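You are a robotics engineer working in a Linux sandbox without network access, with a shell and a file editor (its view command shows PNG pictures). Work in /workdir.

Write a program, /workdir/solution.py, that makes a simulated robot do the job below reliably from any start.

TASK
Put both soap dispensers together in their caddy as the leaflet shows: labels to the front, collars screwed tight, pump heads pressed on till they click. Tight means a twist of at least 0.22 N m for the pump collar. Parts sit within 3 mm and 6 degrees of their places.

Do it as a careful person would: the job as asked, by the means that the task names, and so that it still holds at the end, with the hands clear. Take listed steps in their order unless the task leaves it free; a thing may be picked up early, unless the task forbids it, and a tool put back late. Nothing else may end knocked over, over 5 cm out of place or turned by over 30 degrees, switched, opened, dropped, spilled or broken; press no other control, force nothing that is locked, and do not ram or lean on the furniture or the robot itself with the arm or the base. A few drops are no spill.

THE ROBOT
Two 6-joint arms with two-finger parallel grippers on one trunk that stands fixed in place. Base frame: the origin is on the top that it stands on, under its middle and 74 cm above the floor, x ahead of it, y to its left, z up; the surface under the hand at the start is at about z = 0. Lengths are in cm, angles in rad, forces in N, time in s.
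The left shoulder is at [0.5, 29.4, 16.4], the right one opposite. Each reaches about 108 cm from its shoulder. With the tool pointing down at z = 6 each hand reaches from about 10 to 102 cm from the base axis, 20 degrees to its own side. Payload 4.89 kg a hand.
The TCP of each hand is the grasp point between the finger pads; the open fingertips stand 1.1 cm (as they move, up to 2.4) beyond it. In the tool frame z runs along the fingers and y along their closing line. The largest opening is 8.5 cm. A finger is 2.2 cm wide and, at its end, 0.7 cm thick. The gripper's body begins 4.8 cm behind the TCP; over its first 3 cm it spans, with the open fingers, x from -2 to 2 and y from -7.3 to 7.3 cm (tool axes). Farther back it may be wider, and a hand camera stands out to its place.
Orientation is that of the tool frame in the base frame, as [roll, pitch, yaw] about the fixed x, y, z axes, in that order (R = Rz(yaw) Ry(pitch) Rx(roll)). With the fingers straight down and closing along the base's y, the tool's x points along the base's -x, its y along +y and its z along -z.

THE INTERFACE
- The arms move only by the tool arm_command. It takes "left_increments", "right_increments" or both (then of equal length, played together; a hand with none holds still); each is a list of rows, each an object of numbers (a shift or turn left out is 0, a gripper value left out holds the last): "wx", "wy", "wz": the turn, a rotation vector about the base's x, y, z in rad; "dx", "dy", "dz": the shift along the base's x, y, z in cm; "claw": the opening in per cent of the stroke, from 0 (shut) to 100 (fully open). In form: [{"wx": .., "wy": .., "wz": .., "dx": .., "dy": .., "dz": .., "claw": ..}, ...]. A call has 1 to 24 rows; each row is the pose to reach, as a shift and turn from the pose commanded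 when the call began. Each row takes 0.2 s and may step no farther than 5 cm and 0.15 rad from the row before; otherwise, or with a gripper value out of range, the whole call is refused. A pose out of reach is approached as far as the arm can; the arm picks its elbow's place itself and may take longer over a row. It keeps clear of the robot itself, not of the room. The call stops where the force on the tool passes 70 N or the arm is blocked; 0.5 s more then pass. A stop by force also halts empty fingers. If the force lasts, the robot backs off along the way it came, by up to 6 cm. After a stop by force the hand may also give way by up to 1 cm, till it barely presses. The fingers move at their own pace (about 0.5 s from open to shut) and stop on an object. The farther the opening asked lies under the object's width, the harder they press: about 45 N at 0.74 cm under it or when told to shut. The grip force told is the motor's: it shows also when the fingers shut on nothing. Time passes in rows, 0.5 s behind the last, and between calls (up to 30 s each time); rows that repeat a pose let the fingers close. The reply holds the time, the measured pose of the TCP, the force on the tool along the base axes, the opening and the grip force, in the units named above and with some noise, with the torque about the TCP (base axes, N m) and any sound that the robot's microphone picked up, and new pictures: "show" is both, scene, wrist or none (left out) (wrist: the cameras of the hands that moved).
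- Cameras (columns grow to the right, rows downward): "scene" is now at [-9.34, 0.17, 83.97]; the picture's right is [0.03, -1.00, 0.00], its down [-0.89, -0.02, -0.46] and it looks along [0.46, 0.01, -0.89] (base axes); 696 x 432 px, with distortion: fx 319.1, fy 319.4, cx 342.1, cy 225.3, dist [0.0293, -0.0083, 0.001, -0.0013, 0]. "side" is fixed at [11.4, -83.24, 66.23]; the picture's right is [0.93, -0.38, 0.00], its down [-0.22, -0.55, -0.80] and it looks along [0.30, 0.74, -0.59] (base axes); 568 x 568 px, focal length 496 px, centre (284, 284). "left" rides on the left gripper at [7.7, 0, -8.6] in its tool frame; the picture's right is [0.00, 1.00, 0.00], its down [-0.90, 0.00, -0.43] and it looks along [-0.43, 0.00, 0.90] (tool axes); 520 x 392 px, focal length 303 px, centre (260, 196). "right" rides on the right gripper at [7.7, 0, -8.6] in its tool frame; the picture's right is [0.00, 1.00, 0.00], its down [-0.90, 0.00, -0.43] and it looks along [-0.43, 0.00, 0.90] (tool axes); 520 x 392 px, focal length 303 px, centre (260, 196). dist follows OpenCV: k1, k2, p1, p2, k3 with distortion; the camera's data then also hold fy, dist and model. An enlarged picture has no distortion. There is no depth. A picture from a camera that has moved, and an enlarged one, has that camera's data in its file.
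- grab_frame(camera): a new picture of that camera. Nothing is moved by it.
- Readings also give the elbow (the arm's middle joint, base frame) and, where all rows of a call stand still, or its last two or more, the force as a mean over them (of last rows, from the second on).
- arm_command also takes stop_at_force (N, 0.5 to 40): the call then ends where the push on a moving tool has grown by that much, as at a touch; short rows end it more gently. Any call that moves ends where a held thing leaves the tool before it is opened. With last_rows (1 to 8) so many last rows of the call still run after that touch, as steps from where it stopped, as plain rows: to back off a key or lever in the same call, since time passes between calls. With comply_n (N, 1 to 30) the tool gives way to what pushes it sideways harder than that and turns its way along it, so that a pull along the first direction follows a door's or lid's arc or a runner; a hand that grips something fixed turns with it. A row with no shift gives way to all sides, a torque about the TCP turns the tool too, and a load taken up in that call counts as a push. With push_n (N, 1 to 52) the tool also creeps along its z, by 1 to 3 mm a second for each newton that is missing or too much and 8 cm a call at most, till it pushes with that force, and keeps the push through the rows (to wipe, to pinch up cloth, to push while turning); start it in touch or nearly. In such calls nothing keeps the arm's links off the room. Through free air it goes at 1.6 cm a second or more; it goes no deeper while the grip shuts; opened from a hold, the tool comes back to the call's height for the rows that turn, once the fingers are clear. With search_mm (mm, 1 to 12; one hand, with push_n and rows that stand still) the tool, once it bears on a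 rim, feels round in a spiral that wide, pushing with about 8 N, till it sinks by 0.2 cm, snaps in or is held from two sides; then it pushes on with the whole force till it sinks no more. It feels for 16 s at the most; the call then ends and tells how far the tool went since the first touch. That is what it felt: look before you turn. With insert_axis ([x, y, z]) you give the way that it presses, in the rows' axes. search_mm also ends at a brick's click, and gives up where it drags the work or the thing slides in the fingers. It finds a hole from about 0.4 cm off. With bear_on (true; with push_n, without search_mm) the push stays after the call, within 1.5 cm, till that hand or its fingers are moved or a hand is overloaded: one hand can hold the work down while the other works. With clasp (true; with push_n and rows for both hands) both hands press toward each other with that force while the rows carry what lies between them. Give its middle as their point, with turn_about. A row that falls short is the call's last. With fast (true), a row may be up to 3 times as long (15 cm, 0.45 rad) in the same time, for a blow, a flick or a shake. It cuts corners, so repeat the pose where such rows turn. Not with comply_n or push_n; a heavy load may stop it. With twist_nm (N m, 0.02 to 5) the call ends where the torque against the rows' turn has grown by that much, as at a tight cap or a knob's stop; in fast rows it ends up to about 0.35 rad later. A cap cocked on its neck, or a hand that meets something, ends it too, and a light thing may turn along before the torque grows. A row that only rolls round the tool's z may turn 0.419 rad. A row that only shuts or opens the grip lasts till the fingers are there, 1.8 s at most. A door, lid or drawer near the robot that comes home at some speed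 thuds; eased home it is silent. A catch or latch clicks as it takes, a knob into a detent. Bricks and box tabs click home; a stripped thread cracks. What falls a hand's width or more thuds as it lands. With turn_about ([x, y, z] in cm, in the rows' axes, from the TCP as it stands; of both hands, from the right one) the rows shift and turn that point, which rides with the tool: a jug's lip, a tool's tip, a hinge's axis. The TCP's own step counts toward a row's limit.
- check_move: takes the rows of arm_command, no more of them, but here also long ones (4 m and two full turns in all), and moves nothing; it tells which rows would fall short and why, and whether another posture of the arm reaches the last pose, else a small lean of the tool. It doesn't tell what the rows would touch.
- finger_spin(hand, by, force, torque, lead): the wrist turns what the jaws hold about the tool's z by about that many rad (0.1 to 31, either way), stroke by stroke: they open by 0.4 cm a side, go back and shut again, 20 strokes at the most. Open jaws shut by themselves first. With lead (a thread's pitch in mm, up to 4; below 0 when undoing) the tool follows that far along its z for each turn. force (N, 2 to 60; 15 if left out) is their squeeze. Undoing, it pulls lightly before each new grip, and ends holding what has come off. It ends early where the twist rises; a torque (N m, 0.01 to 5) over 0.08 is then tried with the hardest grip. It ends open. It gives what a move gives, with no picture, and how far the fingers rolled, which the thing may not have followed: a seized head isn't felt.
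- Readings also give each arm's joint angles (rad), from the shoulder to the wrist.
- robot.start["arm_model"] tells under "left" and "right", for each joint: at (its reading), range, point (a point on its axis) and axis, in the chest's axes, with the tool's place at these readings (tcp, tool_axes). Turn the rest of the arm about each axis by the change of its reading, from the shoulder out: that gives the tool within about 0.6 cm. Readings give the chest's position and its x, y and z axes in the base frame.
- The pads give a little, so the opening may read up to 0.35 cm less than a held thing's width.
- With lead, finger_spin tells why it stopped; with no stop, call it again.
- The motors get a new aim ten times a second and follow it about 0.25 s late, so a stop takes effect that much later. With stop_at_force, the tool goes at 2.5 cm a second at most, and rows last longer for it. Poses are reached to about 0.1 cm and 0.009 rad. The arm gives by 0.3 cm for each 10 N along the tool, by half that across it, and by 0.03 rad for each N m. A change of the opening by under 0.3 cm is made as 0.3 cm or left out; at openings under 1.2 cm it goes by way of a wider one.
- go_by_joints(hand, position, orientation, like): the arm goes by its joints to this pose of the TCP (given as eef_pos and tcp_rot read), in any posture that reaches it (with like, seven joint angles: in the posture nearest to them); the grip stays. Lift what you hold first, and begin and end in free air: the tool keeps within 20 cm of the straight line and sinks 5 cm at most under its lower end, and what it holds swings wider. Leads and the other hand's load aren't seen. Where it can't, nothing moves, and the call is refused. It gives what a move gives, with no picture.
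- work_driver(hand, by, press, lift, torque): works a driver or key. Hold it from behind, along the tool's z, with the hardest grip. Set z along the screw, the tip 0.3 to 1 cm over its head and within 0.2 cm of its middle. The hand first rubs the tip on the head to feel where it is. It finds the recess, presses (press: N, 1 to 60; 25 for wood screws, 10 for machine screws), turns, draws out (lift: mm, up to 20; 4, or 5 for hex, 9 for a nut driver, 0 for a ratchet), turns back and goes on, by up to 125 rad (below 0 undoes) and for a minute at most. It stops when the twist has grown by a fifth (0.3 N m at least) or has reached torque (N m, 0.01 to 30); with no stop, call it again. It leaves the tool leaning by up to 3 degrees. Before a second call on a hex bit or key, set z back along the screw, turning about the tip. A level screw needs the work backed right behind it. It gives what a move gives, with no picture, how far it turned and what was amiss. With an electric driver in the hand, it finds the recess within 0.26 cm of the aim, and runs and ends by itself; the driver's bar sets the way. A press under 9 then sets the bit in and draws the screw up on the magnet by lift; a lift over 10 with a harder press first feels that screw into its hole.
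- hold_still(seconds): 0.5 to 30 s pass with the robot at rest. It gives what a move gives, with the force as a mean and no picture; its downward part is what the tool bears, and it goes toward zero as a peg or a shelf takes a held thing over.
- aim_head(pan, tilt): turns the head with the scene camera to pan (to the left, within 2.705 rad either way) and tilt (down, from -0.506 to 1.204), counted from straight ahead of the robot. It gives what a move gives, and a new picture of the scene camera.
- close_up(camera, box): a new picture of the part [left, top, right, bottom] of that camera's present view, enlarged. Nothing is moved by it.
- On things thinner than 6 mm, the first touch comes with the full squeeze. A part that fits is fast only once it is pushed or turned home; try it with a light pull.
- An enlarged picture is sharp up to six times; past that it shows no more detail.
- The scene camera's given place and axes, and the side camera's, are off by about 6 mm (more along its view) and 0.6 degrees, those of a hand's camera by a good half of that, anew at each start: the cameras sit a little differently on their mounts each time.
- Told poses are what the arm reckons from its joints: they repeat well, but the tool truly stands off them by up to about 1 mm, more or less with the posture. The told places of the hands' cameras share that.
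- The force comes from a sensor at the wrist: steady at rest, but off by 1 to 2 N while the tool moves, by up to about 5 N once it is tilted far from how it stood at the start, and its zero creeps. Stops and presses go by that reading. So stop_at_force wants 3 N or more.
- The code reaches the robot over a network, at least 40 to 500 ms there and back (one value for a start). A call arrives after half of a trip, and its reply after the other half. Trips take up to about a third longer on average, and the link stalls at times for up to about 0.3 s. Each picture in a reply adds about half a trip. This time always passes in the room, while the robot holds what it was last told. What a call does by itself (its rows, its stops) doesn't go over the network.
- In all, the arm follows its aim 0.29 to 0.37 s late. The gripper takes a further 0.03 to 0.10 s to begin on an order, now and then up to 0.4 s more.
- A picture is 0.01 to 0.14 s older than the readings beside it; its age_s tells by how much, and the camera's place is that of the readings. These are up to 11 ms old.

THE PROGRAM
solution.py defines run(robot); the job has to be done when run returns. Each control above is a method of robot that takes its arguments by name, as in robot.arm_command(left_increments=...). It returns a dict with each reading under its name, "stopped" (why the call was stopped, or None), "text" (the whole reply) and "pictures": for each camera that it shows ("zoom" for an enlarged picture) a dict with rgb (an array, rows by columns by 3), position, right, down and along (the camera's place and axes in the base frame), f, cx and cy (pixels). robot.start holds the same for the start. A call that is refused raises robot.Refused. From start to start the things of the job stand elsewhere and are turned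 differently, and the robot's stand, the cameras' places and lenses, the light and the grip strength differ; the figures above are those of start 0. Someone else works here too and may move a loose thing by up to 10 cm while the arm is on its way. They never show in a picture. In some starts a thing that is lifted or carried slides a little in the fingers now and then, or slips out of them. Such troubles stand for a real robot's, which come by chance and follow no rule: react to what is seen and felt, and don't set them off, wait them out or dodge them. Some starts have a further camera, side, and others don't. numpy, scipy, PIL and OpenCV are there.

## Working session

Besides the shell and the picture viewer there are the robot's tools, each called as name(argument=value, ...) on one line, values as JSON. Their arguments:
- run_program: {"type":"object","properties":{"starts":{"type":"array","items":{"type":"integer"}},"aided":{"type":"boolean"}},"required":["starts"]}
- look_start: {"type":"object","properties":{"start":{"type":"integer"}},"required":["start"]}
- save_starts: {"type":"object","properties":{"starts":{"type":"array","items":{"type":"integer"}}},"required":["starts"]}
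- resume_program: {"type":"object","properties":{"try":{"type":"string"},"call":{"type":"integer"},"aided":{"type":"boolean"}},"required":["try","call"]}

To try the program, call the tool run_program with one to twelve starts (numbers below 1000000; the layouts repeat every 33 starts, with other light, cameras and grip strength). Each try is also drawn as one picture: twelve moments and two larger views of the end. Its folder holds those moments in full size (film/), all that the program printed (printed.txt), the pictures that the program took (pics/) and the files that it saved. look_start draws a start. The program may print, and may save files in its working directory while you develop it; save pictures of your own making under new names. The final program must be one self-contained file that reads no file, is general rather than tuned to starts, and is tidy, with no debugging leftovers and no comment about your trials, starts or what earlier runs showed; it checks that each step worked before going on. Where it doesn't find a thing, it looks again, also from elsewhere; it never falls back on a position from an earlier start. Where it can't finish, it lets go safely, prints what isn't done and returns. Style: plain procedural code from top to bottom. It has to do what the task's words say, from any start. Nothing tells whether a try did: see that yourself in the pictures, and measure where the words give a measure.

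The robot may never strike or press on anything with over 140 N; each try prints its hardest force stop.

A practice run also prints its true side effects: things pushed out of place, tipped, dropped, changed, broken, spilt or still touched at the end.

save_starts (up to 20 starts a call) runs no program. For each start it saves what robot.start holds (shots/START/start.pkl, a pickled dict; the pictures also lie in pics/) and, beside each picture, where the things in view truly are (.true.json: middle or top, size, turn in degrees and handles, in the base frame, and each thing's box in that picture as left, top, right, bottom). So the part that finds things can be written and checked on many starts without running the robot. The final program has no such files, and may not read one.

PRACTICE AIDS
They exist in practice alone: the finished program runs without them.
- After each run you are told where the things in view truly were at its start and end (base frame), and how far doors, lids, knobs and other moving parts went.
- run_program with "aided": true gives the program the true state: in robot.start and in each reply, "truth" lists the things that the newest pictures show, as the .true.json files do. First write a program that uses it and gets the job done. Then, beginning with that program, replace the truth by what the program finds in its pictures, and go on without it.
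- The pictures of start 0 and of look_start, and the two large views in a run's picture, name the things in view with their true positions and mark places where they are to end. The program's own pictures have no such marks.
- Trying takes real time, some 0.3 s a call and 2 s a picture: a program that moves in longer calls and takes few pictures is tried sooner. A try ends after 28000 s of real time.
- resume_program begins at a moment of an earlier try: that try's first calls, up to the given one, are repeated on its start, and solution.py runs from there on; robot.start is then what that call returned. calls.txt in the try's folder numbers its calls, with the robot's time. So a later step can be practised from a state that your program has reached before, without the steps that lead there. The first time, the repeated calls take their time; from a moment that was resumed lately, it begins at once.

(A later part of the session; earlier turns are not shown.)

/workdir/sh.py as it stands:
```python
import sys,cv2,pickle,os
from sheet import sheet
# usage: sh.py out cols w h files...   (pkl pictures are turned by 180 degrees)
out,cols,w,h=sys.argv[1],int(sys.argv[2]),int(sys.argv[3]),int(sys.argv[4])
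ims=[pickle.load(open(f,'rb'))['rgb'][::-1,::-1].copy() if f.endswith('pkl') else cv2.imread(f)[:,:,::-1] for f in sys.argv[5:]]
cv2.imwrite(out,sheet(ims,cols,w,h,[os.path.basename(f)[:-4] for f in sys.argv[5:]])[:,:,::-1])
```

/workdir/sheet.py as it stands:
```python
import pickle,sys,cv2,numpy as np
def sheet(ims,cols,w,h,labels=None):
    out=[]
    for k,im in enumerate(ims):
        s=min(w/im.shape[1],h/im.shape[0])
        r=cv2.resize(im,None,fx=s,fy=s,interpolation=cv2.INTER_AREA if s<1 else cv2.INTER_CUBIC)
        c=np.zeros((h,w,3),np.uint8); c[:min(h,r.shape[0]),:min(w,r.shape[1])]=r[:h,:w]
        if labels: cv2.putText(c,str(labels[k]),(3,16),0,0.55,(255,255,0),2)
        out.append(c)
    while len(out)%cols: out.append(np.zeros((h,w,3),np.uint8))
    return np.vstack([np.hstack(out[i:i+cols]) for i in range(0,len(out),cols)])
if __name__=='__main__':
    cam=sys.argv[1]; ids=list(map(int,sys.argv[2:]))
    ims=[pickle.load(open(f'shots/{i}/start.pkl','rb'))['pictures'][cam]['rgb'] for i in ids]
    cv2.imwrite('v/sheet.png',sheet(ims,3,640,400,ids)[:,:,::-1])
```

```bash
cd /workdir && sed -n 384,500p runs/024_start11/log.txt | cut -c1-260
```

```text
===== install [('head', 'amber bottle')] call 318 cpu 55 real 1109
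320 653s L travel<hover_over<grasp<fetch n9  p[35.15 -9.48 10.29] tilt0 yaw-24 gap4.00 g0 F[ 0.  -0.6  0.6]  
    plan 2 left cost-0.2 gap4.0 directTrue nearFalse p[35.13 -9.43  4.25] z[-0.  0. -1.] y[0.41 0.91 0.  ]
321 L close_up look<grasp<fetch<install
    recognise head 0.46 at[35.19 -9.47  1.  ] tilt0.0 yaw-179 err[0.07 0.01 0.  ] truetilt0 dyaw0
323 655s L travel<hover_over<grasp<fetch n2  p[35.23 -9.39 10.25] tilt0 yaw-24 gap4.00 g0 F[-0.5 -0.2  0.4]  
    plan 2 left cost-0.5 gap4.0 directTrue nearTrue p[35.19 -9.47  4.25] z[ 0. -0. -1.] y[ 0.41  0.91 -0.  ]
324 658s L feel<grasp<fetch<install n13 {'stop_at_force': 8} p[35.15 -9.5   4.19] tilt0 yaw-24 gap4.00 g0 F[-0.4 -0.3  0.8]  
325 660s L set_gap<take_hold<grasp<fetch n1  p[35.15 -9.5   4.19] tilt0 yaw-24 gap2.60 g26 F[-0.2 -0.5  0.8]  
326 660s L glide<rise<lift<fetch n1  p[35.13 -9.5   5.24] tilt0 yaw-24 gap2.60 g25 F[-0.1 -0.1 -0.6]  
327 662s L glide<lift<fetch<install n2  p[35.12 -9.48  9.22] tilt0 yaw-24 gap2.60 g25 F[-0.3 -0.2 -0.5]  
329 665s L travel<reach_one<put_on<install n12  p[31.49 20.88 25.88] tilt0 yaw-24 gap2.60 g25 F[ 0.  -0.4 -0.2]  
330 L close_up look<check_grip<put_on<install
    grip [-0.06  0.08  3.18] axis [-0. -0. -1.] head 0.43 at[31.57 20.91 22.7 ] tilt0.2 yaw-179 err[0.15 0.09 0.  ] truetilt1 dyaw0
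331 L close_up look<sight_caddy<sight_seat<put_on
    caddy [0.03 0.03] caddy 0.43 at[32.5  18.34 -0.  ] tilt0.0 yaw-178 err[ 0.1   0.14 -0.  ] truetilt0 dyaw0
332 L close_up look<sight_seat<put_on<install
    seat True [0.43, 0.54] caddy 0.63 at[32.5  18.34 -0.  ] tilt0.0 yaw-178 err[ 0.1   0.14 -0.  ] truetilt0 dyaw0 insert 0.35 at[32.34 22.85  2.3 ] tilt0.0 yaw-178 err[0.14 0.04 0.  ] truetilt0 dyaw-26
333 667s L glide<put_on<install n2  p[32.21 22.91 21.51] tilt0 yaw-24 gap2.60 g25 F[-0.1 -0.2  0.4]  
334 668s L glide<put_on<install n1  p[32.32 22.73 19.62] tilt0 yaw-24 gap2.60 g25 F[-0.2 -0.2  0.4]  
335 671s L feel<put_on<install n11 {'stop_at_force': 5} p[32.25 22.78 18.53] tilt0 yaw-24 gap2.60 g25 F[ 0.4 -0.1  1.3] STOP stopped in row 11 (left hand): touch 
336 676s L feel<press_home<install n20 {'stop_at_force': 22} p[32.28 22.79 17.72] tilt0 yaw-24 gap2.60 g25 F[-1.8 -0.1 17.8]  heard: snap
337 677s L feel<press_home<install n1 {'stop_at_force': 22} p[32.32 22.76 17.28] tilt0 yaw-24 gap2.55 g26 F[-2.5 -0.4 24.9]  
338 678s L press_home<install n1  p[32.28 22.77 17.3 ] tilt0 yaw-24 gap2.55 g25 F[ 1.  -0.9  6.2]  
339 L close_up look<check_grip<press_home<install
    grip [-0.07  0.08  2.76] axis [-0. -0. -1.] head 0.34 at[32.38 22.82 14.54] tilt0.2 yaw-178 err[ 0.25  0.07 -0.07] truetilt1 dyaw0
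340 680s L set_gap<let_go<install n1  p[32.29 22.77 17.3 ] tilt0 yaw-24 gap3.73 g0 F[-0.2 -0.1  0.4]  
341 681s L glide<rise<install n3  p[32.14 22.82 23.11] tilt0 yaw-24 gap3.73 g0 F[-0.3 -0.4 -0.2]  
342 L close_up look<is_home<install
    home True [ 0.02 -0.01 -0.  ] head 0.30 at[32.35 22.84 14.55] tilt0.0 yaw-178 err[ 0.13  0.09 -0.05] truetilt1 dyaw-0
## 681 s: the head is fitted (amber bottle)
===== install [('head', 'green bottle')] call 342 cpu 57 real 1202
344 686s L travel<hover_over<grasp<fetch n13  p[34.01 -0.7   9.92] tilt15 yaw42 gap4.05 g0 F[-0.3 -0.2  1.1]  
    plan 1 left cost0.8 gap4.0 directTrue nearFalse p[35.17  0.4   4.2 ] z[ 0.19  0.17 -0.97] y[-0.67  0.74 -0.  ]
345 L close_up look<grasp<fetch<install
    recognise head 0.39 at[35.55  0.64  1.  ] tilt0.0 yaw-112 err[ 0.15  0.01 -0.  ] truetilt0 dyaw-0
347 690s L travel<hover_over<grasp<fetch n2  p[34.14 -0.64 10.01] tilt15 yaw43 gap4.05 g0 F[-0.6 -0.4  0.7]  
    plan 1 left cost0.0 gap4.0 directTrue nearTrue p[35.24  0.35  4.2 ] z[ 0.19  0.18 -0.97] y[-0.68  0.74 -0.  ]
348 693s L feel<grasp<fetch<install n13 {'stop_at_force': 8} p[35.28  0.36  4.21] tilt15 yaw43 gap4.05 g0 F[-0.4 -0.5  0.9]  
349 694s L set_gap<take_hold<grasp<fetch n1  p[35.28  0.36  4.23] tilt15 yaw43 gap2.60 g25 F[-0.5 -0.4  1.4]  
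350 695s L glide<rise<lift<fetch n1  p[35.26  0.35  5.18] tilt15 yaw43 gap2.60 g25 F[-0.3 -0.3  0. ]  
351 696s L glide<lift<fetch<install n2  p[34.52 -0.33  9.06] tilt15 yaw43 gap2.60 g24 F[-0.3  0.1 -0.2]  
353 700s L travel<reach_one<put_on<install n14  p[31.54 11.92 25.93] tilt15 yaw-24 gap2.55 g24 F[ 0.3 -0.2  0.4]  
354 L close_up look<check_grip<put_on<install
    grip [0.71 0.05 2.99] axis [-0.28  0.01 -0.96] head 0.47 at[31.62 11.93 22.86] tilt1.8 yaw-175 err[-0.06  0.13  0.2 ] truetilt0 dyaw-1
355 L close_up look<sight_caddy<sight_seat<put_on
    caddy [-0.05 -0.09] caddy 0.41 at[32.44 18.25 -0.  ] tilt0.0 yaw-178 err[ 0.04  0.05 -0.  ] truetilt0 dyaw0
356 L close_up look<sight_seat<put_on<install
    seat True [0.41, 0.51] caddy 0.63 at[32.44 18.25 -0.  ] tilt0.0 yaw-178 err[ 0.04  0.05 -0.  ] truetilt0 dyaw0 insert 0.39 at[32.74 13.61  2.3 ] tilt0.0 yaw-178 err[ 0.14  0.01 -0.  ] truetilt0 dyaw0
357 702s L glide<put_on<install n2  p[32.58 13.67 21.53] tilt16 yaw-27 gap2.55 g24 F[0.  0.  0.7]  
358 703s L glide<put_on<install n1  p[32.52 13.55 19.43] tilt16 yaw-27 gap2.55 g24 F[-0.1  0.3  1.2]  
359 706s L feel<put_on<install n11 {'stop_at_force': 5} p[32.56 13.63 18.52] tilt17 yaw-27 gap2.55 g24 F[-0.2  0.4 -1.2] STOP stopped in row 11 (left hand): touch 
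360 L close_up look<check_grip<put_on<install
    grip [0.71 0.04 2.99] axis [-0.28  0.01 -0.96] head 0.45 at[32.76 13.63 15.46] tilt0.4 yaw-178 err[-0.08  0.09  0.25] truetilt2 dyaw-1
361 707s L glide<rise<put_on<install n1  p[32.57 13.63 20.83] tilt17 yaw-27 gap2.55 g23 F[ 0.1  0.3 -1.3]  
363 709s L travel<reach_one<put_on<install n4  p[31.7  11.85 25.74] tilt16 yaw-28 gap2.55 g24 F[ 0.1  0.4 -1.7]  
364 L close_up look<check_grip<put_on<install
    grip [0.71 0.04 2.99] axis [-0.28  0.01 -0.96] head 0.46 at[31.87 11.86 22.67] tilt0.4 yaw-179 err[-0.06  0.13  0.18] truetilt1 dyaw-1
365 L close_up look<sight_caddy<sight_seat<put_on
    caddy [0.03 0.01] caddy 0.37 at[32.48 18.26 -0.  ] tilt0.0 yaw-178 err[ 0.08  0.06 -0.  ] truetilt0 dyaw0
366 L close_up look<sight_seat<put_on<install
    seat True [0.37, 0.07] caddy 0.63 at[32.48 18.26 -0.  ] tilt0.0 yaw-178 err[ 0.08  0.06 -0.  ] truetilt0 dyaw0 insert 0.39 at[32.77 13.62  2.3 ] tilt0.0 yaw-178 err[ 0.77  1.82 -7.2 ] truetilt0 dyaw0
367 711s L glide<put_on<install n2  p[32.56 13.67 21.46] tilt17 yaw-28 gap2.55 g24 F[-0.1 -0.1  0.8]  
368 712s L glide<put_on<install n1  p[32.62 13.52 20.92] tilt17 yaw-28 gap2.55 g24 F[-4.2  5.3 35.6]  
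## 712 s: the left arm was held up
370 714s L travel<reach_one<put_on<install n4  p[31.58 11.9  24.31] tilt16 yaw-28 gap2.55 g24 F[0.3 0.4 0.1]  
## 714 s: the left arm was held up on its way
371 L close_up look<check_grip<set_down<fetch
    grip [0.71 0.04 2.99] axis [-0.28  0.01 -0.96] head 0.47 at[31.73 11.94 21.24] tilt1.0 yaw-179 err[0.01 0.11 0.26] truetilt1 dyaw-1
373 719s L travel<reach_one<set_down<fetch n17  p[45.08 28.19  6.38] tilt17 yaw60 gap2.55 g24 F[-0.3 -0.1  0.4]  
374 723s L feel<set_down<fetch<install n15 {'stop_at_force': 4} p[45.04 28.1   3.23] tilt17 yaw60 gap2.55 g24 F[-1.  -0.2  1.5] STOP stopped in row 15 (left hand): touch 
375 724s L set_gap<let_go<set_down<fetch n1  p[45.04 28.1   3.23] tilt17 yaw60 gap3.73 g0 F[-0.9 -0.1  1. ]  
376 725s L glide<set_down<fetch<install n3  p[44.15 26.6   9.01] tilt17 yaw60 gap3.73 g0 F[-0.5 -0.1 -0.1]  
378 728s L travel<hover_over<grasp<fetch n6  p[44.92 28.32  9.43] tilt1 yaw89 gap4.05 g0 F[-0.3 -0.3 -0.1]  
    plan 2 left cost-0.9 gap4.0 directTrue nearFalse p[45.04 28.28  3.42] z[ 0.01 -0.   -1.  ] y[-1.    0.03 -0.01]
379 L close_up look<grasp<fetch<install
    recognise head 0.48 at[45.22 28.61  0.  ] tilt0.0 yaw-90 err[0.11 0.19 0.  ] truetilt0 dyaw-0
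381 729s L travel<hover_over<grasp<fetch n2  p[45.29 28.6   9.22] tilt0 yaw90 gap4.05 g0 F[-0.4 -0.5  0.2]  
    plan 2 left cost-1.1 gap4.0 directTrue nearTrue p[45.22 28.61  3.25] z[ 0.  0. -1.] y[-1.  0. -0.]
382 733s L feel<grasp<fetch<install n13 {'stop_at_force': 8} p[45.24 28.61  3.39] tilt0 yaw90 gap4.07 g0 F[-0.5 -0.5  5.8]  
383 734s L set_gap<take_hold<grasp<fetch n1  p[45.35 28.55  3.61] tilt1 yaw90 gap2.60 g27 F[ 1.2 -0.9 10. ]  
384 735s L glide<rise<lift<fetch n1  p[45.17 28.62  4.19] tilt0 yaw90 gap2.60 g27 F[ 0.2  0.1 -0.5]  
385 736s L glide<lift<fetch<install n2  p[45.19 28.59  8.3 ] tilt0 yaw90 gap2.60 g27 F[-0.3  0.  -0.1]  
387 740s L travel<reach_one<put_on<install n18  p[32.65 15.53 26.18] tilt1 yaw1 gap2.60 g26 F[0.4 0.3 0.3]  
388 L close_up look<check_grip<put_on<install
    grip [0.17 0.1  3.63] axis [-0.   -0.01 -1.  ] head 0.40 at[32.49 15.57 22.55] tilt0.1 yaw179 err[ 0.16  0.09 -0.05] truetilt0 dyaw0
389 L close_up look<sight_caddy<sight_seat<put_on
    caddy [0.   0.03] caddy 0.50 at[32.48 18.28 -0.  ] tilt0.0 yaw-178 err[ 0.08  0.08 -0.  ] truetilt0 dyaw0
390 L close_up look<sight_seat<put_on<install
    seat True [0.5, 0.01] caddy 0.63 at[32.48 18.28 -0.  ] tilt0.0 yaw-178 err[ 0.08  0.08 -0.  ] truetilt0 dyaw0 insert 0.39 at[32.77 13.65  2.3 ] tilt0.0 yaw-178 err[ 0.47 -9.16 -0.  ] truetilt0 dyaw-28
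391 743s L glide<put_on<install n2  p[32.94 13.57 22.06] tilt1 yaw3 gap2.60 g27 F[-0.2  0.3  0.5]  
392 744s L glide<put_on<install n1  p[32.96 13.58 20.03] tilt1 yaw3 gap2.60 g27 F[-0.3 -0.1  1. ]  
393 746s L feel<put_on<install n11 {'stop_at_force': 5} p[32.93 13.66 18.64] tilt1 yaw3 gap2.60 g26 F[-0.1 -0.3  0.5]  
394 L close_up look<sight_caddy<put_on<install
    caddy [-0.01 -0.02] caddy 0.50 at[32.47 18.26 -0.  ] tilt0.0 yaw-178 err[ 0.07  0.06 -0.  ] truetilt0 dyaw0
395 751s L feel<press_home<install n17 {'stop_at_force': 22} p[32.93 13.67 17.41] tilt1 yaw3 gap2.60 g26 F[-0.1 -0.3  0.3]  
396 752s L press_home<install n1  p[32.93 13.67 17.43] tilt1 yaw3 gap2.60 g27 F[-0.3 -0.2  0.5]  
397 754s L feel<press_home<install n5 {'stop_at_force': 32} p[32.92 13.67 17.1 ] tilt1 yaw3 gap2.60 g26 F[-0.1 -0.3  0.7]  
398 754s L press_home<install n1  p[32.92 13.67 17.11] tilt1 yaw3 gap2.60 g28 F[0.  0.1 0.7]  
399 L close_up look<check_grip<press_home<install
    grip [0.18 0.1  3.61] axis [-0.   -0.01 -1.  ] head 0.51 at[32.73 13.71 13.5 ] tilt0.1 yaw-179 err[0.11 0.08 0.  ] truetilt0 dyaw0
400 756s L set_gap<let_go<install n1  p[32.92 13.67 17.1 ] tilt1 yaw3 gap3.75 g0 F[-0.2  0.   0.9]  heard: thud
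401 757s L glide<rise<install n3  p[32.92 13.64 23.11] tilt1 yaw3 gap3.75 g0 F[ 0.2  0.3 -0.2]  
402 L close_up look<is_home<install
404 760s L travel<reach_one<is_home<install n6  p[26.32  8.94 21.94] tilt0 yaw36 gap8.51 g0 F[0.5 0.2 0.2]  
405 L close_up look<is_home<install
407 763s L travel<reach_one<is_home<install n11  p[26.12 18.09 22.11] tilt0 yaw-34 gap8.51 g0 F[ 0.1 -0.6  0.1]  
408 L close_up look<is_home<install
    home False [0. 0. 0.] head 0.00 at[32.77 13.65 14.55] tilt0.0 yaw-179 err[ 0.55 -9.08 -0.05] truetilt1 dyaw-3
## 763 s: the head does not sit as it should
410 765s L travel<hover_over<grasp<fetch n4  p[32.87 13.63 23.7 ] tilt0 yaw-24 gap3.96 g0 F[-0.5  0.1  0. ]  
    plan 2 left cost-1.2 gap4.0 directTrue nearFalse p[32.77 13.64 17.8 ] z[-0.  0. -1.] y[0.41 0.91 0.  ]
411 L close_up look<grasp<fetch<install
    recognise head 0.10 at[30.51 12.13 15.1 ] tilt20.2 yaw88 err[-0.12 -8.99  0.04] truetilt1 dyaw-96
## 765 s: the head is not where it was seen
GIVEN UP
cpu 68
```

View /workdir/runs/024_start11/film.png

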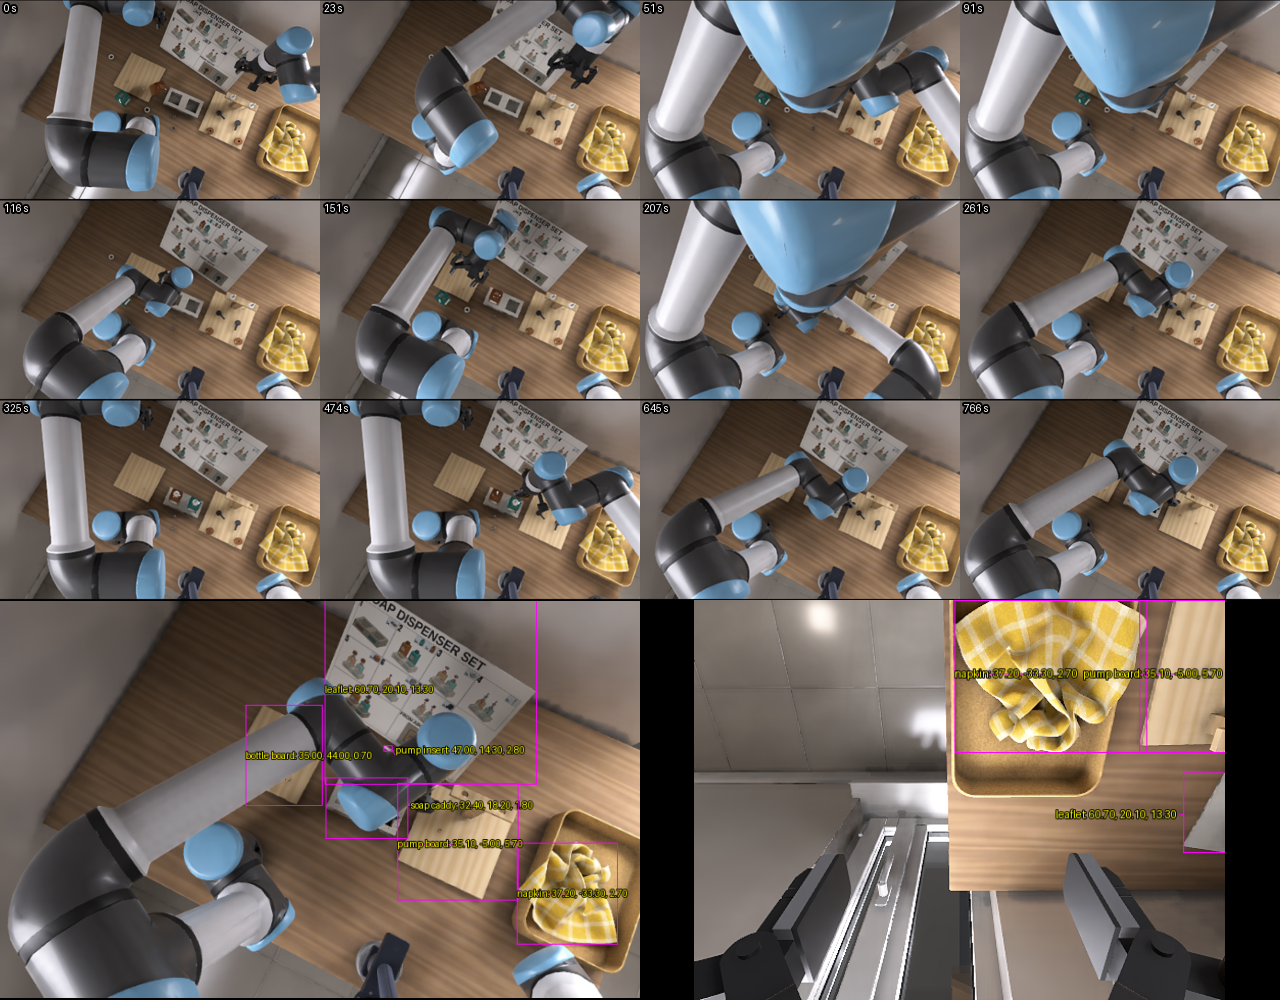

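```bash
cd /workdir && awk '/===== install \[\(.head/{f=1} f' runs/024_start24/log.txt | cut -c1-250 | head -120
```

```text
===== install [('head', 'amber bottle')] call 380 cpu 76 real 1323
382 776s L park<travel<hover_over<grasp n20  p[39.96 45.96 41.98] tilt0 yaw-0 gap8.48 g0 F[ 0.6  0.2 -1.4]  
383 777s L park<travel<hover_over<grasp n1  p[40.02 46.03 41.99] tilt0 yaw-0 gap8.48 g0 F[ 0.5 -0.2 -0.9]  
385 782s R travel<hover_over<grasp<fetch n20  p[ 33.58 -19.53  21.28] tilt0 yaw29 gap4.03 g0 F[0.4 0.1 0.1]  
386 784s R travel<hover_over<grasp<fetch n3  p[ 33.56 -19.65  10.24] tilt1 yaw29 gap4.03 g0 F[0.6 0.  0.3]  
    plan 2 right cost-0.0 gap4.0 directTrue nearFalse p[ 33.58 -19.58   4.25] z[ 0. -0. -1.] y[-0.48  0.88 -0.  ]
387 R close_up look<grasp<fetch<install
    recognise head 0.46 at[ 33.63 -19.57   1.  ] tilt0.0 yaw-176 err[0.11 0.05 0.  ] truetilt0 dyaw-0
389 786s R travel<hover_over<grasp<fetch n2  p[ 33.67 -19.54  10.27] tilt0 yaw29 gap4.03 g0 F[ 0.  -0.1  0.1]  
    plan 2 right cost-0.9 gap4.0 directTrue nearTrue p[ 33.63 -19.57   4.25] z[ 0.  0. -1.] y[-0.48  0.88  0.  ]
390 789s R feel<grasp<fetch<install n13 {'stop_at_force': 8} p[ 33.62 -19.55   4.24] tilt0 yaw29 gap4.03 g0 F[ 0.5 -0.2  0. ]  
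391 790s R set_gap<take_hold<grasp<fetch n1  p[ 33.62 -19.55   4.24] tilt0 yaw29 gap2.59 g35 F[0.3 0.1 1. ]  
392 791s R glide<rise<lift<fetch n1  p[ 33.6  -19.57   5.2 ] tilt0 yaw29 gap2.59 g35 F[ 0.5 -0.1 -0.8]  
393 792s R glide<lift<fetch<install n2  p[ 33.57 -19.57   9.28] tilt0 yaw29 gap2.59 g35 F[ 0.4  0.  -0.7]  
395 795s R travel<reach_one<put_on<install n10  p[34.82  1.19 25.88] tilt0 yaw22 gap2.56 g34 F[ 0.4 -0.5 -0.5]  
396 R close_up look<check_grip<put_on<install
    grip [ 0.01 -0.01  3.23] axis [-0. -0. -1.] head 0.18 at[34.82  1.18 22.65] tilt0.2 yaw178 err[ 0.1  -0.16 -0.05] truetilt1 dyaw10
397 R close_up look<sight_caddy<sight_seat<put_on
    caddy [-0.    0.04] caddy 0.34 at[34.02 -1.63  0.  ] tilt0.0 yaw179 err[0.02 0.07 0.  ] truetilt0 dyaw0
398 R close_up look<sight_seat<put_on<install
    seat True [0.34, 0.54] caddy 0.41 at[34.02 -1.63  0.  ] tilt0.0 yaw179 err[0.02 0.07 0.  ] truetilt0 dyaw0 insert 0.61 at[34.17  2.98  2.3 ] tilt0.0 yaw179 err[0.07 0.08 0.  ] truetilt0 dyaw-42
399 798s R glide<put_on<install n2  p[34.13  2.95 21.6 ] tilt0 yaw22 gap2.56 g34 F[ 0.2 -0.3 -0.2]  
400 799s R glide<put_on<install n1  p[34.21  3.06 19.63] tilt1 yaw23 gap2.56 g34 F[ 0.4 -0.3  0. ]  
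401 802s R feel<put_on<install n11 {'stop_at_force': 5} p[34.2   2.99 18.53] tilt0 yaw22 gap2.56 g34 F[ 0.5 -0.4  0.9] STOP stopped in row 11 (right hand): touch 
402 807s R feel<press_home<install n20 {'stop_at_force': 22} p[34.2   3.01 17.76] tilt0 yaw22 gap2.56 g34 F[-1.2 -1.7 16.7]  heard: snap
403 808s R press_home<install n1  p[34.17  2.97 17.77] tilt0 yaw22 gap2.56 g34 F[1.6 0.9 4.9]  
404 R close_up look<check_grip<press_home<install
    grip [ 0.01 -0.02  3.23] axis [-0. -0. -1.] head 0.25 at[34.18  2.97 14.54] tilt0.3 yaw177 err[ 0.16 -0.17  0.04] truetilt1 dyaw9
405 810s R set_gap<let_go<install n1  p[34.18  2.93 17.74] tilt0 yaw22 gap3.80 g0 F[ 0.6 -0.3 -0.1]  
406 811s R glide<rise<install n3  p[34.19  2.97 23.52] tilt0 yaw22 gap3.80 g0 F[ 0.2 -0.1 -0.2]  
407 R close_up look<is_home<install
    home True [0.02 0.01 0.  ] head 0.16 at[34.19  2.99 14.55] tilt0.0 yaw178 err[ 0.06 -0.17  0.05] truetilt0 dyaw10
## 811 s: the head is fitted (amber bottle)
===== install [('head', 'green bottle')] call 407 cpu 78 real 1420
409 815s R travel<hover_over<grasp<fetch n12  p[ 34.11 -28.55  10.26] tilt0 yaw-20 gap4.12 g0 F[ 0.7 -0.2  0.3]  
    plan 2 right cost-0.5 gap4.0 directTrue nearFalse p[ 34.15 -28.54   4.25] z[ 0. -0. -1.] y[ 0.35  0.94 -0.  ]
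410 R close_up look<grasp<fetch<install
    recognise head 0.47 at[ 34.21 -28.61   1.  ] tilt0.0 yaw-176 err[ 0.08 -0.    0.  ] truetilt0 dyaw-0
412 817s R travel<hover_over<grasp<fetch n2  p[ 34.16 -28.61  10.24] tilt0 yaw-21 gap4.12 g0 F[ 0.4 -0.2  0. ]  
    plan 2 right cost-1.0 gap4.0 directTrue nearTrue p[ 34.21 -28.61   4.25] z[ 0. -0. -1.] y[ 0.36  0.93 -0.  ]
413 820s R feel<grasp<fetch<install n13 {'stop_at_force': 8} p[ 34.31 -28.6    4.28] tilt0 yaw-21 gap4.12 g0 F[ 0.5 -0.2  0.1]  
414 822s R set_gap<take_hold<grasp<fetch n1  p[ 34.3  -28.6    4.27] tilt0 yaw-21 gap2.59 g32 F[0.5 0.  0.2]  
415 823s R glide<rise<lift<fetch n1  p[ 34.28 -28.59   5.22] tilt0 yaw-21 gap2.59 g33 F[ 0.4 -0.1 -0.6]  
416 824s R glide<lift<fetch<install n2  p[ 34.24 -28.71   9.27] tilt0 yaw-21 gap2.59 g33 F[ 0.5 -0.3 -0.7]  
418 827s R travel<reach_one<put_on<install n10  p[33.08 -7.93 25.97] tilt0 yaw-27 gap2.52 g32 F[ 0.4 -0.3 -0.2]  
419 R close_up look<check_grip<put_on<install
    grip [ 0.12 -0.03  3.24] axis [ 0.    0.01 -1.  ] head 0.21 at[32.97 -7.88 22.73] tilt0.1 yaw178 err[0.14 0.17 0.03] truetilt1 dyaw-9
420 R close_up look<sight_caddy<sight_seat<put_on
    caddy [ 0.03 -0.04] caddy 0.48 at[34.05 -1.67  0.  ] tilt0.0 yaw179 err[0.05 0.03 0.  ] truetilt0 dyaw-0
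421 R close_up look<sight_seat<put_on<install
    seat True [0.48, 0.53] caddy 0.41 at[34.05 -1.67  0.  ] tilt0.0 yaw179 err[0.05 0.03 0.  ] truetilt0 dyaw-0 insert 0.54 at[34.02 -6.35  2.3 ] tilt0.0 yaw179 err[ 0.11 -0.05  0.  ] truetilt0 dyaw-23
422 829s R glide<put_on<install n2  p[34.09 -6.41 21.59] tilt0 yaw-28 gap2.52 g32 F[ 0.1 -0.2  0. ]  
423 830s R glide<put_on<install n1  p[34.17 -6.42 19.65] tilt0 yaw-28 gap2.52 g32 F[ 0.2 -0.3 -0.2]  
424 833s R feel<put_on<install n11 {'stop_at_force': 5} p[34.1  -6.38 18.47] tilt0 yaw-28 gap2.52 g32 F[ 0.4  0.1 -1.8] STOP stopped in row 11 (right hand): touch 
425 838s R feel<press_home<install n19 {'stop_at_force': 22} p[34.17 -6.39 17.77] tilt1 yaw-28 gap2.52 g31 F[-2.6 -2.4 14.6]  heard: snap
426 839s R press_home<install n1  p[34.17 -6.39 17.77] tilt0 yaw-28 gap2.52 g32 F[-1.2 -1.3  4.8]  
427 R close_up look<check_grip<press_home<install
    grip [ 0.13 -0.02  3.22] axis [ 0.    0.01 -1.  ] head 0.19 at[34.05 -6.33 14.55] tilt0.1 yaw177 err[0.12 0.13 0.05] truetilt1 dyaw-9
428 841s R set_gap<let_go<install n1  p[34.16 -6.39 17.77] tilt0 yaw-28 gap3.73 g0 F[0.4 0.2 0.2]  
429 842s R glide<rise<install n3  p[34.13 -6.39 23.61] tilt1 yaw-28 gap3.73 g0 F[ 0.3 -0.4 -0.8]  
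430 R close_up look<is_home<install
432 845s R travel<reach_one<is_home<install n10  p[ 27.28 -10.68  21.97] tilt0 yaw33 gap8.51 g0 F[ 0.4  0.2 -0.2]  
433 R close_up look<is_home<install
435 849s R travel<reach_one<is_home<install n11  p[27.65 -1.47 21.97] tilt0 yaw-37 gap8.51 g0 F[ 0.6 -0.5 -0.2]  
436 R close_up look<is_home<install
    home False [-0.05  0.07  0.08] head 0.32 at[33.97 -6.28 14.63] tilt0.5 yaw-176 err[0.04 0.03 0.13] truetilt1 dyaw-2
## 849 s: the head does not sit as it should
438 852s R travel<hover_over<grasp<fetch n4  p[33.93 -6.22 23.94] tilt1 yaw-21 gap4.03 g0 F[ 0.1  0.1 -0.4]  
    plan 2 right cost-1.1 gap4.0 directTrue nearFalse p[33.95 -6.26 17.89] z[ 0.   -0.01 -1.  ] y[ 0.36  0.93 -0.  ]
439 R close_up look<grasp<fetch<install
    recognise head 0.28 at[34.   -6.33 14.66] tilt1.6 yaw-174 err[ 0.06 -0.04  0.15] truetilt1 dyaw-0
441 854s R travel<hover_over<grasp<fetch n2  p[33.84 -6.11 23.92] tilt1 yaw-19 gap4.03 g0 F[ 0.2 -0.2 -0.1]  
    plan 2 right cost-1.3 gap4.0 directTrue nearTrue p[33.95 -6.26 17.91] z[ 0.02 -0.02 -1.  ] y[ 0.33  0.94 -0.02]
442 858s R feel<grasp<fetch<install n14 {'stop_at_force': 8} p[33.99 -6.28 17.9 ] tilt2 yaw-19 gap4.03 g0 F[ 0.5  0.  -0.1]  
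443 859s R set_gap<take_hold<grasp<fetch n1  p[33.97 -6.29 17.91] tilt1 yaw-19 gap2.59 g35 F[-0.3 -0.1  0.8]  
444 860s R glide<press_home<install n2  p[33.97 -6.28 17.93] tilt1 yaw-27 gap2.59 g36 F[ 0.  -0.1  0.4]  
445 R close_up look<check_grip<press_home<install
    grip [ 0.   -0.02  3.27] axis [ 0.  0. -1.] head 0.29 at[34.   -6.37 14.67] tilt1.5 yaw178 err[0.06 0.01 0.05] truetilt1 dyaw-0
446 862s R set_gap<let_go<install n1  p[33.96 -6.28 17.93] tilt1 yaw-27 gap3.83 g0 F[ 0.1 -0.2  0.1]  
447 863s R glide<rise<install n3  p[33.94 -6.29 23.86] tilt1 yaw-27 gap3.83 g0 F[ 0.5 -0.1 -0.5]  
448 R close_up look<is_home<install
    home True [-0.    0.02  0.01] head 0.29 at[34.01 -6.33 14.56] tilt0.0 yaw177 err[ 0.08  0.03 -0.04] truetilt1 dyaw-1
## 863 s: the head is fitted (green bottle)
===== park [] call 448 cpu 83 real 1549
450 867s R park n13  p[ 39.99 -45.97  42.  ] tilt0 yaw-0 gap8.48 g0 F[ 0.2  0.3 -0.3]  
===== park [] call 450 cpu 83 real 1553
## Both dispensers are put together.
cpu 83
```

```bash
cd /workdir && awk '/===== install \[\(.seal/{f=1} f' runs/024_start28/log.txt | cut -c1-250 | head -90; grep -n "seal" runs/024_start28/log.txt | head -5 | cut -c1-200
```

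```text
===== install [('seal', 'amber bottle')] call 164 cpu 51 real 417
166 310s L travel<hover_over<grasp<fetch n6  p[13.76  8.33  8.72] tilt0 yaw0 gap4.20 g0 F[-0.2 -0.1  1.1]  
    plan 2 left cost2.1 gap4.2 directTrue nearFalse p[13.77  8.35  2.65] z[-0.  0. -1.] y[-0.01  1.    0.  ]
167 L close_up look<grasp<fetch<install
    recognise seal 0.64 at[13.18  8.38  0.  ] tilt0.0 yaw1 err[-0.02  0.08  0.  ] truetilt0 dyaw-71
169 312s L travel<hover_over<grasp<fetch n2  p[13.73  8.38  8.56] tilt0 yaw1 gap4.20 g0 F[-0.6  0.4  0.7]  
    plan 2 left cost1.9 gap4.2 directTrue nearTrue p[13.73  8.39  2.65] z[-0. -0. -1.] y[-0.02  1.   -0.  ]
170 316s L feel<grasp<fetch<install n13 {'stop_at_force': 8} p[13.78  8.39  2.73] tilt0 yaw1 gap4.20 g0 F[0.1 0.4 0.5]  
171 318s L set_gap<take_hold<grasp<fetch n1  p[13.77  8.4   2.73] tilt0 yaw1 gap2.76 g18 F[-0.1  0.3  0.6]  
172 319s L glide<rise<lift<fetch n1  p[13.74  8.46  3.68] tilt0 yaw1 gap2.76 g19 F[-0.6  0.4 -0.3]  
173 320s L glide<lift<fetch<install n2  p[13.75  8.4   7.76] tilt0 yaw1 gap2.76 g18 F[-0.4 -0.1  0.1]  
175 323s L travel<reach_one<put_on<install n8  p[29.83  2.22 21.75] tilt0 yaw13 gap2.76 g18 F[-0.6 -0.1  0.1]  
176 L close_up look<check_grip<put_on<install
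    grip [0.54 0.06 2.68] axis [ 0. -0. -1.] seal 0.38 at[29.27  2.14 19.07] tilt0.3 yaw12 err[-0.02  0.04  0.07] truetilt0 dyaw-71
177 L close_up look<sight_caddy<sight_seat<put_on
    caddy [-0.01  0.04] caddy 0.36 at[28.19 -4.27  0.  ] tilt0.0 yaw163 err[-0.11  0.13  0.  ] truetilt0 dyaw-0
178 L close_up look<sight_seat<put_on<install
    seat True [0.36, 0.47] caddy 0.42 at[28.19 -4.27  0.  ] tilt0.0 yaw163 err[-0.11  0.13  0.  ] truetilt0 dyaw-0 amber bottle 0.38 at[29.65  0.03  0.8 ] tilt0.0 yaw163 err[-0.05  0.03 -0.05] truetilt0 dyaw-0
179 326s L glide<put_on<install n2  p[30.19  0.1  17.51] tilt0 yaw13 gap2.76 g19 F[-0.6  0.1  1.1]  
180 327s L glide<put_on<install n1  p[30.19  0.12 15.52] tilt0 yaw13 gap2.76 g19 F[-0.5 -0.1  0.3]  
181 330s L feel<put_on<install n10 {'stop_at_force': 5} p[30.2   0.1  14.27] tilt0 yaw13 gap2.76 g19 F[-0.2 -0.5  3. ]  
182 L close_up look<sight_caddy<put_on<install
    caddy [-0.01 -0.05] caddy 0.33 at[28.18 -4.32  0.  ] tilt0.0 yaw163 err[-0.12  0.08  0.  ] truetilt0 dyaw-0
183 332s L set_gap<let_go<install n1  p[30.19  0.1  14.19] tilt0 yaw13 gap3.96 g0 F[-0.5 -0.1  0.4]  
184 333s L glide<rise<install n3  p[30.18  0.12 20.14] tilt0 yaw13 gap3.96 g0 F[-0.3 -0.2 -0.1]  
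185 L close_up look<is_home<install
    home True [0.   0.01 0.01] seal 0.70 at[29.65  0.04 11.51] tilt0.0 yaw163 err[-0.05  0.04  0.01] truetilt0 dyaw80
## 333 s: the seal is fitted (amber bottle)
===== install [('seal', 'green bottle')] call 185 cpu 53 real 457
## 333 s: the seal cannot be reached
## 333 s: the seal cannot be reached
## 333 s: the seal cannot be reached
## 333 s: the seal cannot be reached
GIVEN UP
cpu 57
52:     seal 0.44 at[13.22  8.35 -0.  ] tilt0.0 yaw0 err[ 0.02  0.05 -0.  ] truetilt0 dyaw-72
53:     seal 0.29 at[22.91 29.52  0.08] tilt43.4 yaw90 err[-0.28  0.3  -0.62] truetilt55 dyaw-0
56:    spare seal 0.15 at[ 39.21 -14.64   0.62] tilt50.7 yaw30 err[ 26.29 -22.81   0.47] truetilt0 dyaw-42
57:    spare seal 0.14 at[ 23.29 -47.24   1.35] tilt52.4 yaw-90 err[ 10.07 -55.85   1.2 ] truetilt0 dyaw-162
188:===== install [('seal', 'amber bottle')] call 164 cpu 51 real 417
```

```bash
cd /workdir && ls runs/024_start24/d | tail -15; python sh.py v/a.png 3 520 392 runs/024_start24/d/0396* runs/024_start24/d/0404* runs/024_start24/d/0407* runs/024_start24/d/0419* runs/024_start24/d/0436* runs/024_start24/d/0448*; cat dev.py
```

```text
0372_seat_sleeve.jpg
0380_home_sleeve.jpg
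0387_rec_head.jpg
0396_grip_head.jpg
0398_seat_head.jpg
0404_grip_head.jpg
0407_home_head.jpg
0410_rec_head.jpg
0419_grip_head.jpg
0421_seat_head.jpg
0427_grip_head.jpg
0436_home_head.jpg
0439_rec_head.jpg
0445_grip_head.jpg
0448_home_head.jpg
import glob,pickle,time,sys,os
for _f in sorted(glob.glob('/workdir/src/[a-y]_*.py')): exec(compile(open(_f).read(),_f,'exec'))
from sheet import sheet
np.set_printoptions(precision=3,suppress=True,linewidth=200)
M0=frame((7.7,0,-8.6),(0,-0.4446,0))@turned(Z,90)
def reset():
    S.mount={h:M0 for h in HANDS}; S.correction={h:np.eye(4) for h in HANDS}; S.things=[]; S.outdated=False
def load(d,pat):
    out=[]
    for f in sorted(glob.glob(f'{d}/{pat}.pkl')):
        p=pickle.load(open(f,'rb')); v=make_view(p['hand'],p,p['gap']); v.rgb=p['rgb']; v.name=os.path.basename(f)[:-4]; v.truth=p.get('truth'); out.append(v)
    return out
NAMES={'soap caddy':'caddy','hand soap bottle':'amber bottle','dish soap bottle':'green bottle','neck seal':'seal','pump insert':'insert','pump collar':'collar','stem sleeve':'sleeve','pump head':'head','linen basket':'basket','leaflet':'leaflet','bottle board':'bottle board','pump board':'pump board'}
def from_truth(t):
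    k=NAMES.get(t['name'])
    if k is None: return None
    T=turned(Z,t['yaw']-90); T[:3,3]=t['centre']-T[:3,:3]@SHAPES[k].middle
    if k in('caddy','leaflet','basket','bottle board','pump board'): T[2,3]=0
    elif not t['tilt']: T[2,3]=t['foot_top_z'][0]
    th=make_thing(k,T); th.tilt=t['tilt']; th.centre=np.array(t['centre']); return th
def truth(d): return [from_truth(t) for t in pickle.load(open(d+'/truth.p','rb')).values()]
def draw(view,things,k=1,gamma=0.7,crop=None,others=()):
    im=cv2.resize((255*(view.rgb/255.)**gamma).astype('u1'),None,fx=k,fy=k,interpolation=cv2.INTER_CUBIC)
    for t in things:
        if t is None: continue
        e=outline(t.shape,t.pose,eye_pose(view)[:3,3],planes_in([view.fingers,*others]),200); P=apply(t.pose,e.point); O=getattr(e,'outward',P)
        for (u,v),o in zip((project(view,P)+.5)*k-.5,O):
            if 0<=u<im.shape[1]-1 and 0<=v<im.shape[0]-1: im[int(round(v)),int(round(u))]=(0,255,0) if o.any() else (255,0,255); im[int(round(v)),int(round(u))+1 if u<im.shape[1]-2 else 0]=im[int(round(v)),int(round(u))]
    if crop is not None:
        c=(project(view,crop[0])+.5)*k; r=int(crop[1]*pixels_per_cm(view,crop[0])*k/2); im=cv2.getRectSubPix(im,(2*r,2*r),(float(round(c[0]))-.5,float(round(c[1]))-.5))
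    return im[::-1,::-1].copy()
def show(ims,cols,w,h,labels=None,name='a'): cv2.imwrite(f'/workdir/v/{name}.png',sheet(ims,cols,w,h,labels)[:,:,::-1])
DIRS=sorted(glob.glob('/workdir/runs/013_start*'))
def calib(d):
    reset(); f=d+'/corr.p'
    if os.path.exists(f): S.correction=pickle.load(open(f,'rb'))

def fixtures(d):
    S.things=[make_thing(k,T) for k,T in pickle.load(open(d+'/fix.p','rb'))]+[make_thing('arm base',frame((6,y,0))) for y in (42,-42)]+[make_thing('mast',np.eye(4))]
def err(t,T):
    g=min((x for x in T if x and (x.kind==t.kind or 1)),key=lambda x:np.linalg.norm(x.centre-middle_of(t))); return g,middle_of(t)-g.centre

def kload(f):
    """Restores the state saved with a picture of a dev run."""
    p=pickle.load(open(f,'rb')); p['rgb']=cv2.imdecode(p['jpg'],-1); S.mount,S.correction=p['mount'],p['correction']; S.things=[]; S.held=None; S.stacks={k:{} for k in POCKETS}; S.outdated=False
    for k,P,sc,fitted,held in p['things']:
        if k not in SHAPES: continue
        t=make_thing(k,P); t.score=sc; S.things.append(t)
        if held: S.held=t
    v=make_view(p['hand'],p,p['gap']); v.rgb=p['rgb']; v.truth=p['truth']; v.why=p['why']; v.name=os.path.basename(f)[:-4]
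    return v
def terr(t,v):
    c=[x for x in v.truth if NAMES.get(x['name'])==t.kind]
    if not c: return ''
    g=min(c,key=lambda x:np.linalg.norm(middle_of(t)-x['centre'])); return f"err{(middle_of(t)-g['centre']).round(2)} tt{g['tilt']}"

def stload(f):
    saved=pickle.load(open(f,'rb')); start=saved.pop('start'); last=saved.pop('last',None); vars(S).update(saved); S.robot=SimpleNamespace(start=start); S.reply=last; S.views=[]
    for t in S.things+S.spares: t.shape=SHAPES[t.kind]
    S.arms={h:make_arm(h) for h in HANDS}
```

View /workdir/v/a.png

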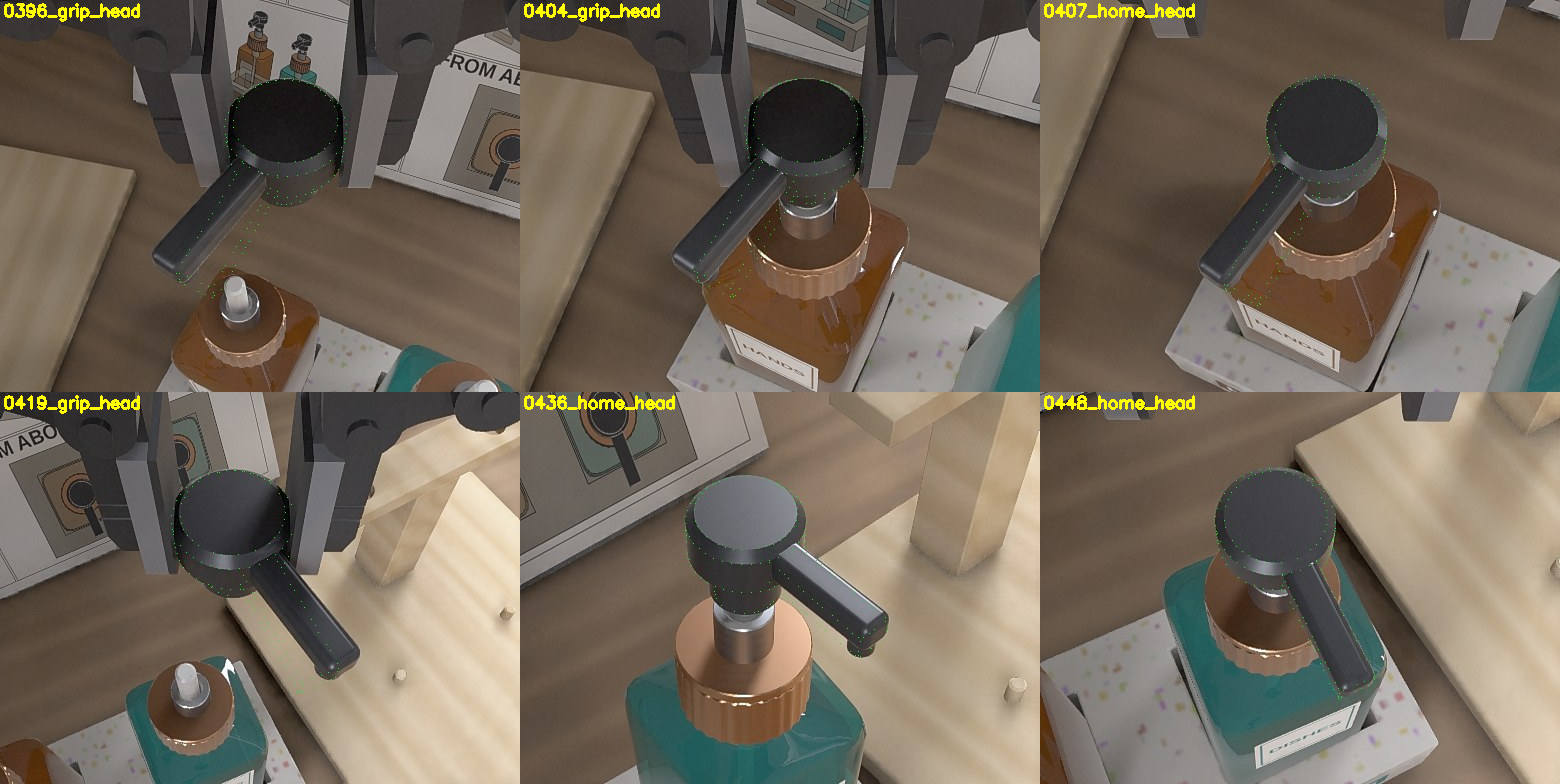

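```bash
cd /workdir && cat kst.py; sed -n 30,60p runs/024_start28/log.txt | cut -c1-200; ls runs/024_start28/fail runs/024_start28/d | head -30
```

```text
"""helpers: continue kinematically from a saved state"""
import sys; sys.path.insert(0,'/workdir')
_a=sys.argv; sys.argv=sys.argv[:1]
_src=open('/workdir/kwhy.py').read().replace("exec(src)","exec(src.split('if __name__')[0])"); exec(_src); sys.argv=_a
import dev
def fake_from(f):
    stload(f); R=Fake(S.robot.start); R.bad=[]; R.r=dict(S.reply); S.robot=R; S.msgs=[]; S.sd=[]; S.verdict=''; return R
def put(hand,T,gap):
    r=S.robot.r; q,ok=postures(hand,T[None]); j=np.zeros(7); j[TURNING]=q[0]
    r[hand+'_eef_pos']=T[:3,3]; r[hand+'_tcp_rot']=Rotation.from_matrix(T[:3,:3]).as_euler('xyz'); r[hand+'_joint angles']=j; r[hand+'_finger_gap']=gap; S.reply=r
def tool_from(p,z,y):
    z=unit(z); y=unit(y-np.dot(y,z)*z); return frame_from_axes(p,[np.cross(y,z),y,z])
43 R close_up look<calibrate<survey
45 59s R travel<calibrate<survey n4  p[28.18 -4.29 22.03] tilt0 yaw-0 gap8.53 g0 F[-0.6  0.2  0.3]  
46 R close_up look<calibrate<survey
48 64s R travel<calibrate<survey n14  p[28.08 -4.3  22.04] tilt0 yaw90 gap8.53 g0 F[ 0.   0.  -0.1]  
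49 R close_up look<calibrate<survey
51 70s R travel<calibrate<survey n20  p[28.17 -4.2  22.  ] tilt0 yaw-49 gap8.53 g0 F[-0.1 -0.1 -0.1]  
52 72s R travel<calibrate<survey n7  p[28.08 -4.29 21.97] tilt0 yaw-90 gap8.53 g0 F[-0.3  0.1 -0.5]  
53 R close_up look<calibrate<survey
    mount right [0.55 0.57 0.52 0.55 0.53]
     pump board 0.44 at[ 29.64 -29.28   0.  ] tilt0.0 yaw176 err[0.04 0.02 0.  ] truetilt0 dyaw0
     caddy 0.42 at[28.32 -4.39  0.  ] tilt0.0 yaw163 err[0.02 0.01 0.  ] truetilt0 dyaw0
     bottle board 0.68 at[30.01 19.03 -0.  ] tilt0.0 yaw-180 err[ 0.01  0.03 -0.2 ] truetilt0 dyaw0
     leaflet 0.44 at[52.02 -5.03 -0.  ] tilt0.0 yaw-180 err[ 0.03 -0.03 -0.05] truetilt0 dyaw0
     basket 0.26 at[ 32.   -60.04   0.  ] tilt0.0 yaw178
     green bottle 0.36 at[44.6  26.6   2.66] tilt90.0 yaw89 err[ 0.25  0.08 -0.04] truetilt90 dyaw-80
     amber bottle 0.39 at[15.2   1.33  0.  ] tilt0.0 yaw18 err[-0.1   0.13 -0.05] truetilt0 dyaw-92
     insert 0.42 at[ 37.38 -25.27   1.4 ] tilt0.0 yaw-177 err[ 0.08  0.03 -0.  ] truetilt0 dyaw7
     insert 0.32 at[ 36.83 -34.26   1.4 ] tilt0.0 yaw177 err[ 0.03 -0.06  0.  ] truetilt0 dyaw1
     head 0.38 at[ 29.94 -24.74   1.  ] tilt0.0 yaw176 err[ 0.11  0.05 -0.  ] truetilt0 dyaw0
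     head 0.37 at[ 29.33 -33.72   1.  ] tilt0.0 yaw176 err[0.11 0.07 0.  ] truetilt0 dyaw-0
     collar 0.49 at[ 19.05 -37.48   1.  ] tilt0.0 yaw-9 err[0.05 0.02 0.  ] truetilt0 dyaw65
     collar 0.42 at[ 22.07 -20.69   1.  ] tilt0.0 yaw-5 err[-0.03  0.11 -0.  ] truetilt0 dyaw179
     seal 0.44 at[13.22  8.35 -0.  ] tilt0.0 yaw0 err[ 0.02  0.05 -0.  ] truetilt0 dyaw-72
     seal 0.29 at[22.91 29.52  0.08] tilt43.4 yaw90 err[-0.28  0.3  -0.62] truetilt55 dyaw-0
     sleeve 0.34 at[ 39.74 -14.34  -0.  ] tilt0.0 yaw0 err[ 0.14 -0.04 -0.  ] truetilt0 dyaw-167
     sleeve 0.21 at[ 40.17 -38.82   1.44] tilt87.6 yaw-179 err[ -0.03 -24.51   0.87] truetilt0 dyaw14
    spare seal 0.15 at[ 39.21 -14.64   0.62] tilt50.7 yaw30 err[ 26.29 -22.81   0.47] truetilt0 dyaw-42
    spare seal 0.14 at[ 23.29 -47.24   1.35] tilt52.4 yaw-90 err[ 10.07 -55.85   1.2 ] truetilt0 dyaw-162
    spare sleeve 0.20 at[ 10.97 -16.65  -0.  ] tilt0.0 yaw1 err[-0.13  0.05 -0.  ] truetilt0 dyaw-63
    cpu 27 corr {'left': array([-0.27, -0.01,  0.2 ,  0.08,  0.24,  0.2 ]), 'right': array([ 0.05,  0.08,  0.47, -0.17, -0.24, -0.04])}
===== install [('bottle', 'amber bottle')] call 53 cpu 28 real 162
runs/024_start28/d:
0053_survey0.jpg
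0053_survey1.jpg
0053_survey2.jpg
0053_survey3.jpg
0053_survey4.jpg
0063_rec_amber.jpg
0066_rec_amber.jpg
0075_grip_amber.jpg
0076_seat_bottle.jpg
0086_home_bottle.jpg
0094_rec_green.jpg
0097_rec_green.jpg
0104_grip_green.jpg
0117_rec_green.jpg
0121_rec_green.jpg
0128_grip_green.jpg
0141_rec_green.jpg
0144_rec_green.jpg
0153_grip_green.jpg
0154_seat_bottle.jpg
0164_home_bottle.jpg
0167_rec_seal.jpg
0176_grip_seal.jpg
0178_seat_seal.jpg
0185_home_seal.jpg

runs/024_start28/fail:
0185.pkl
```

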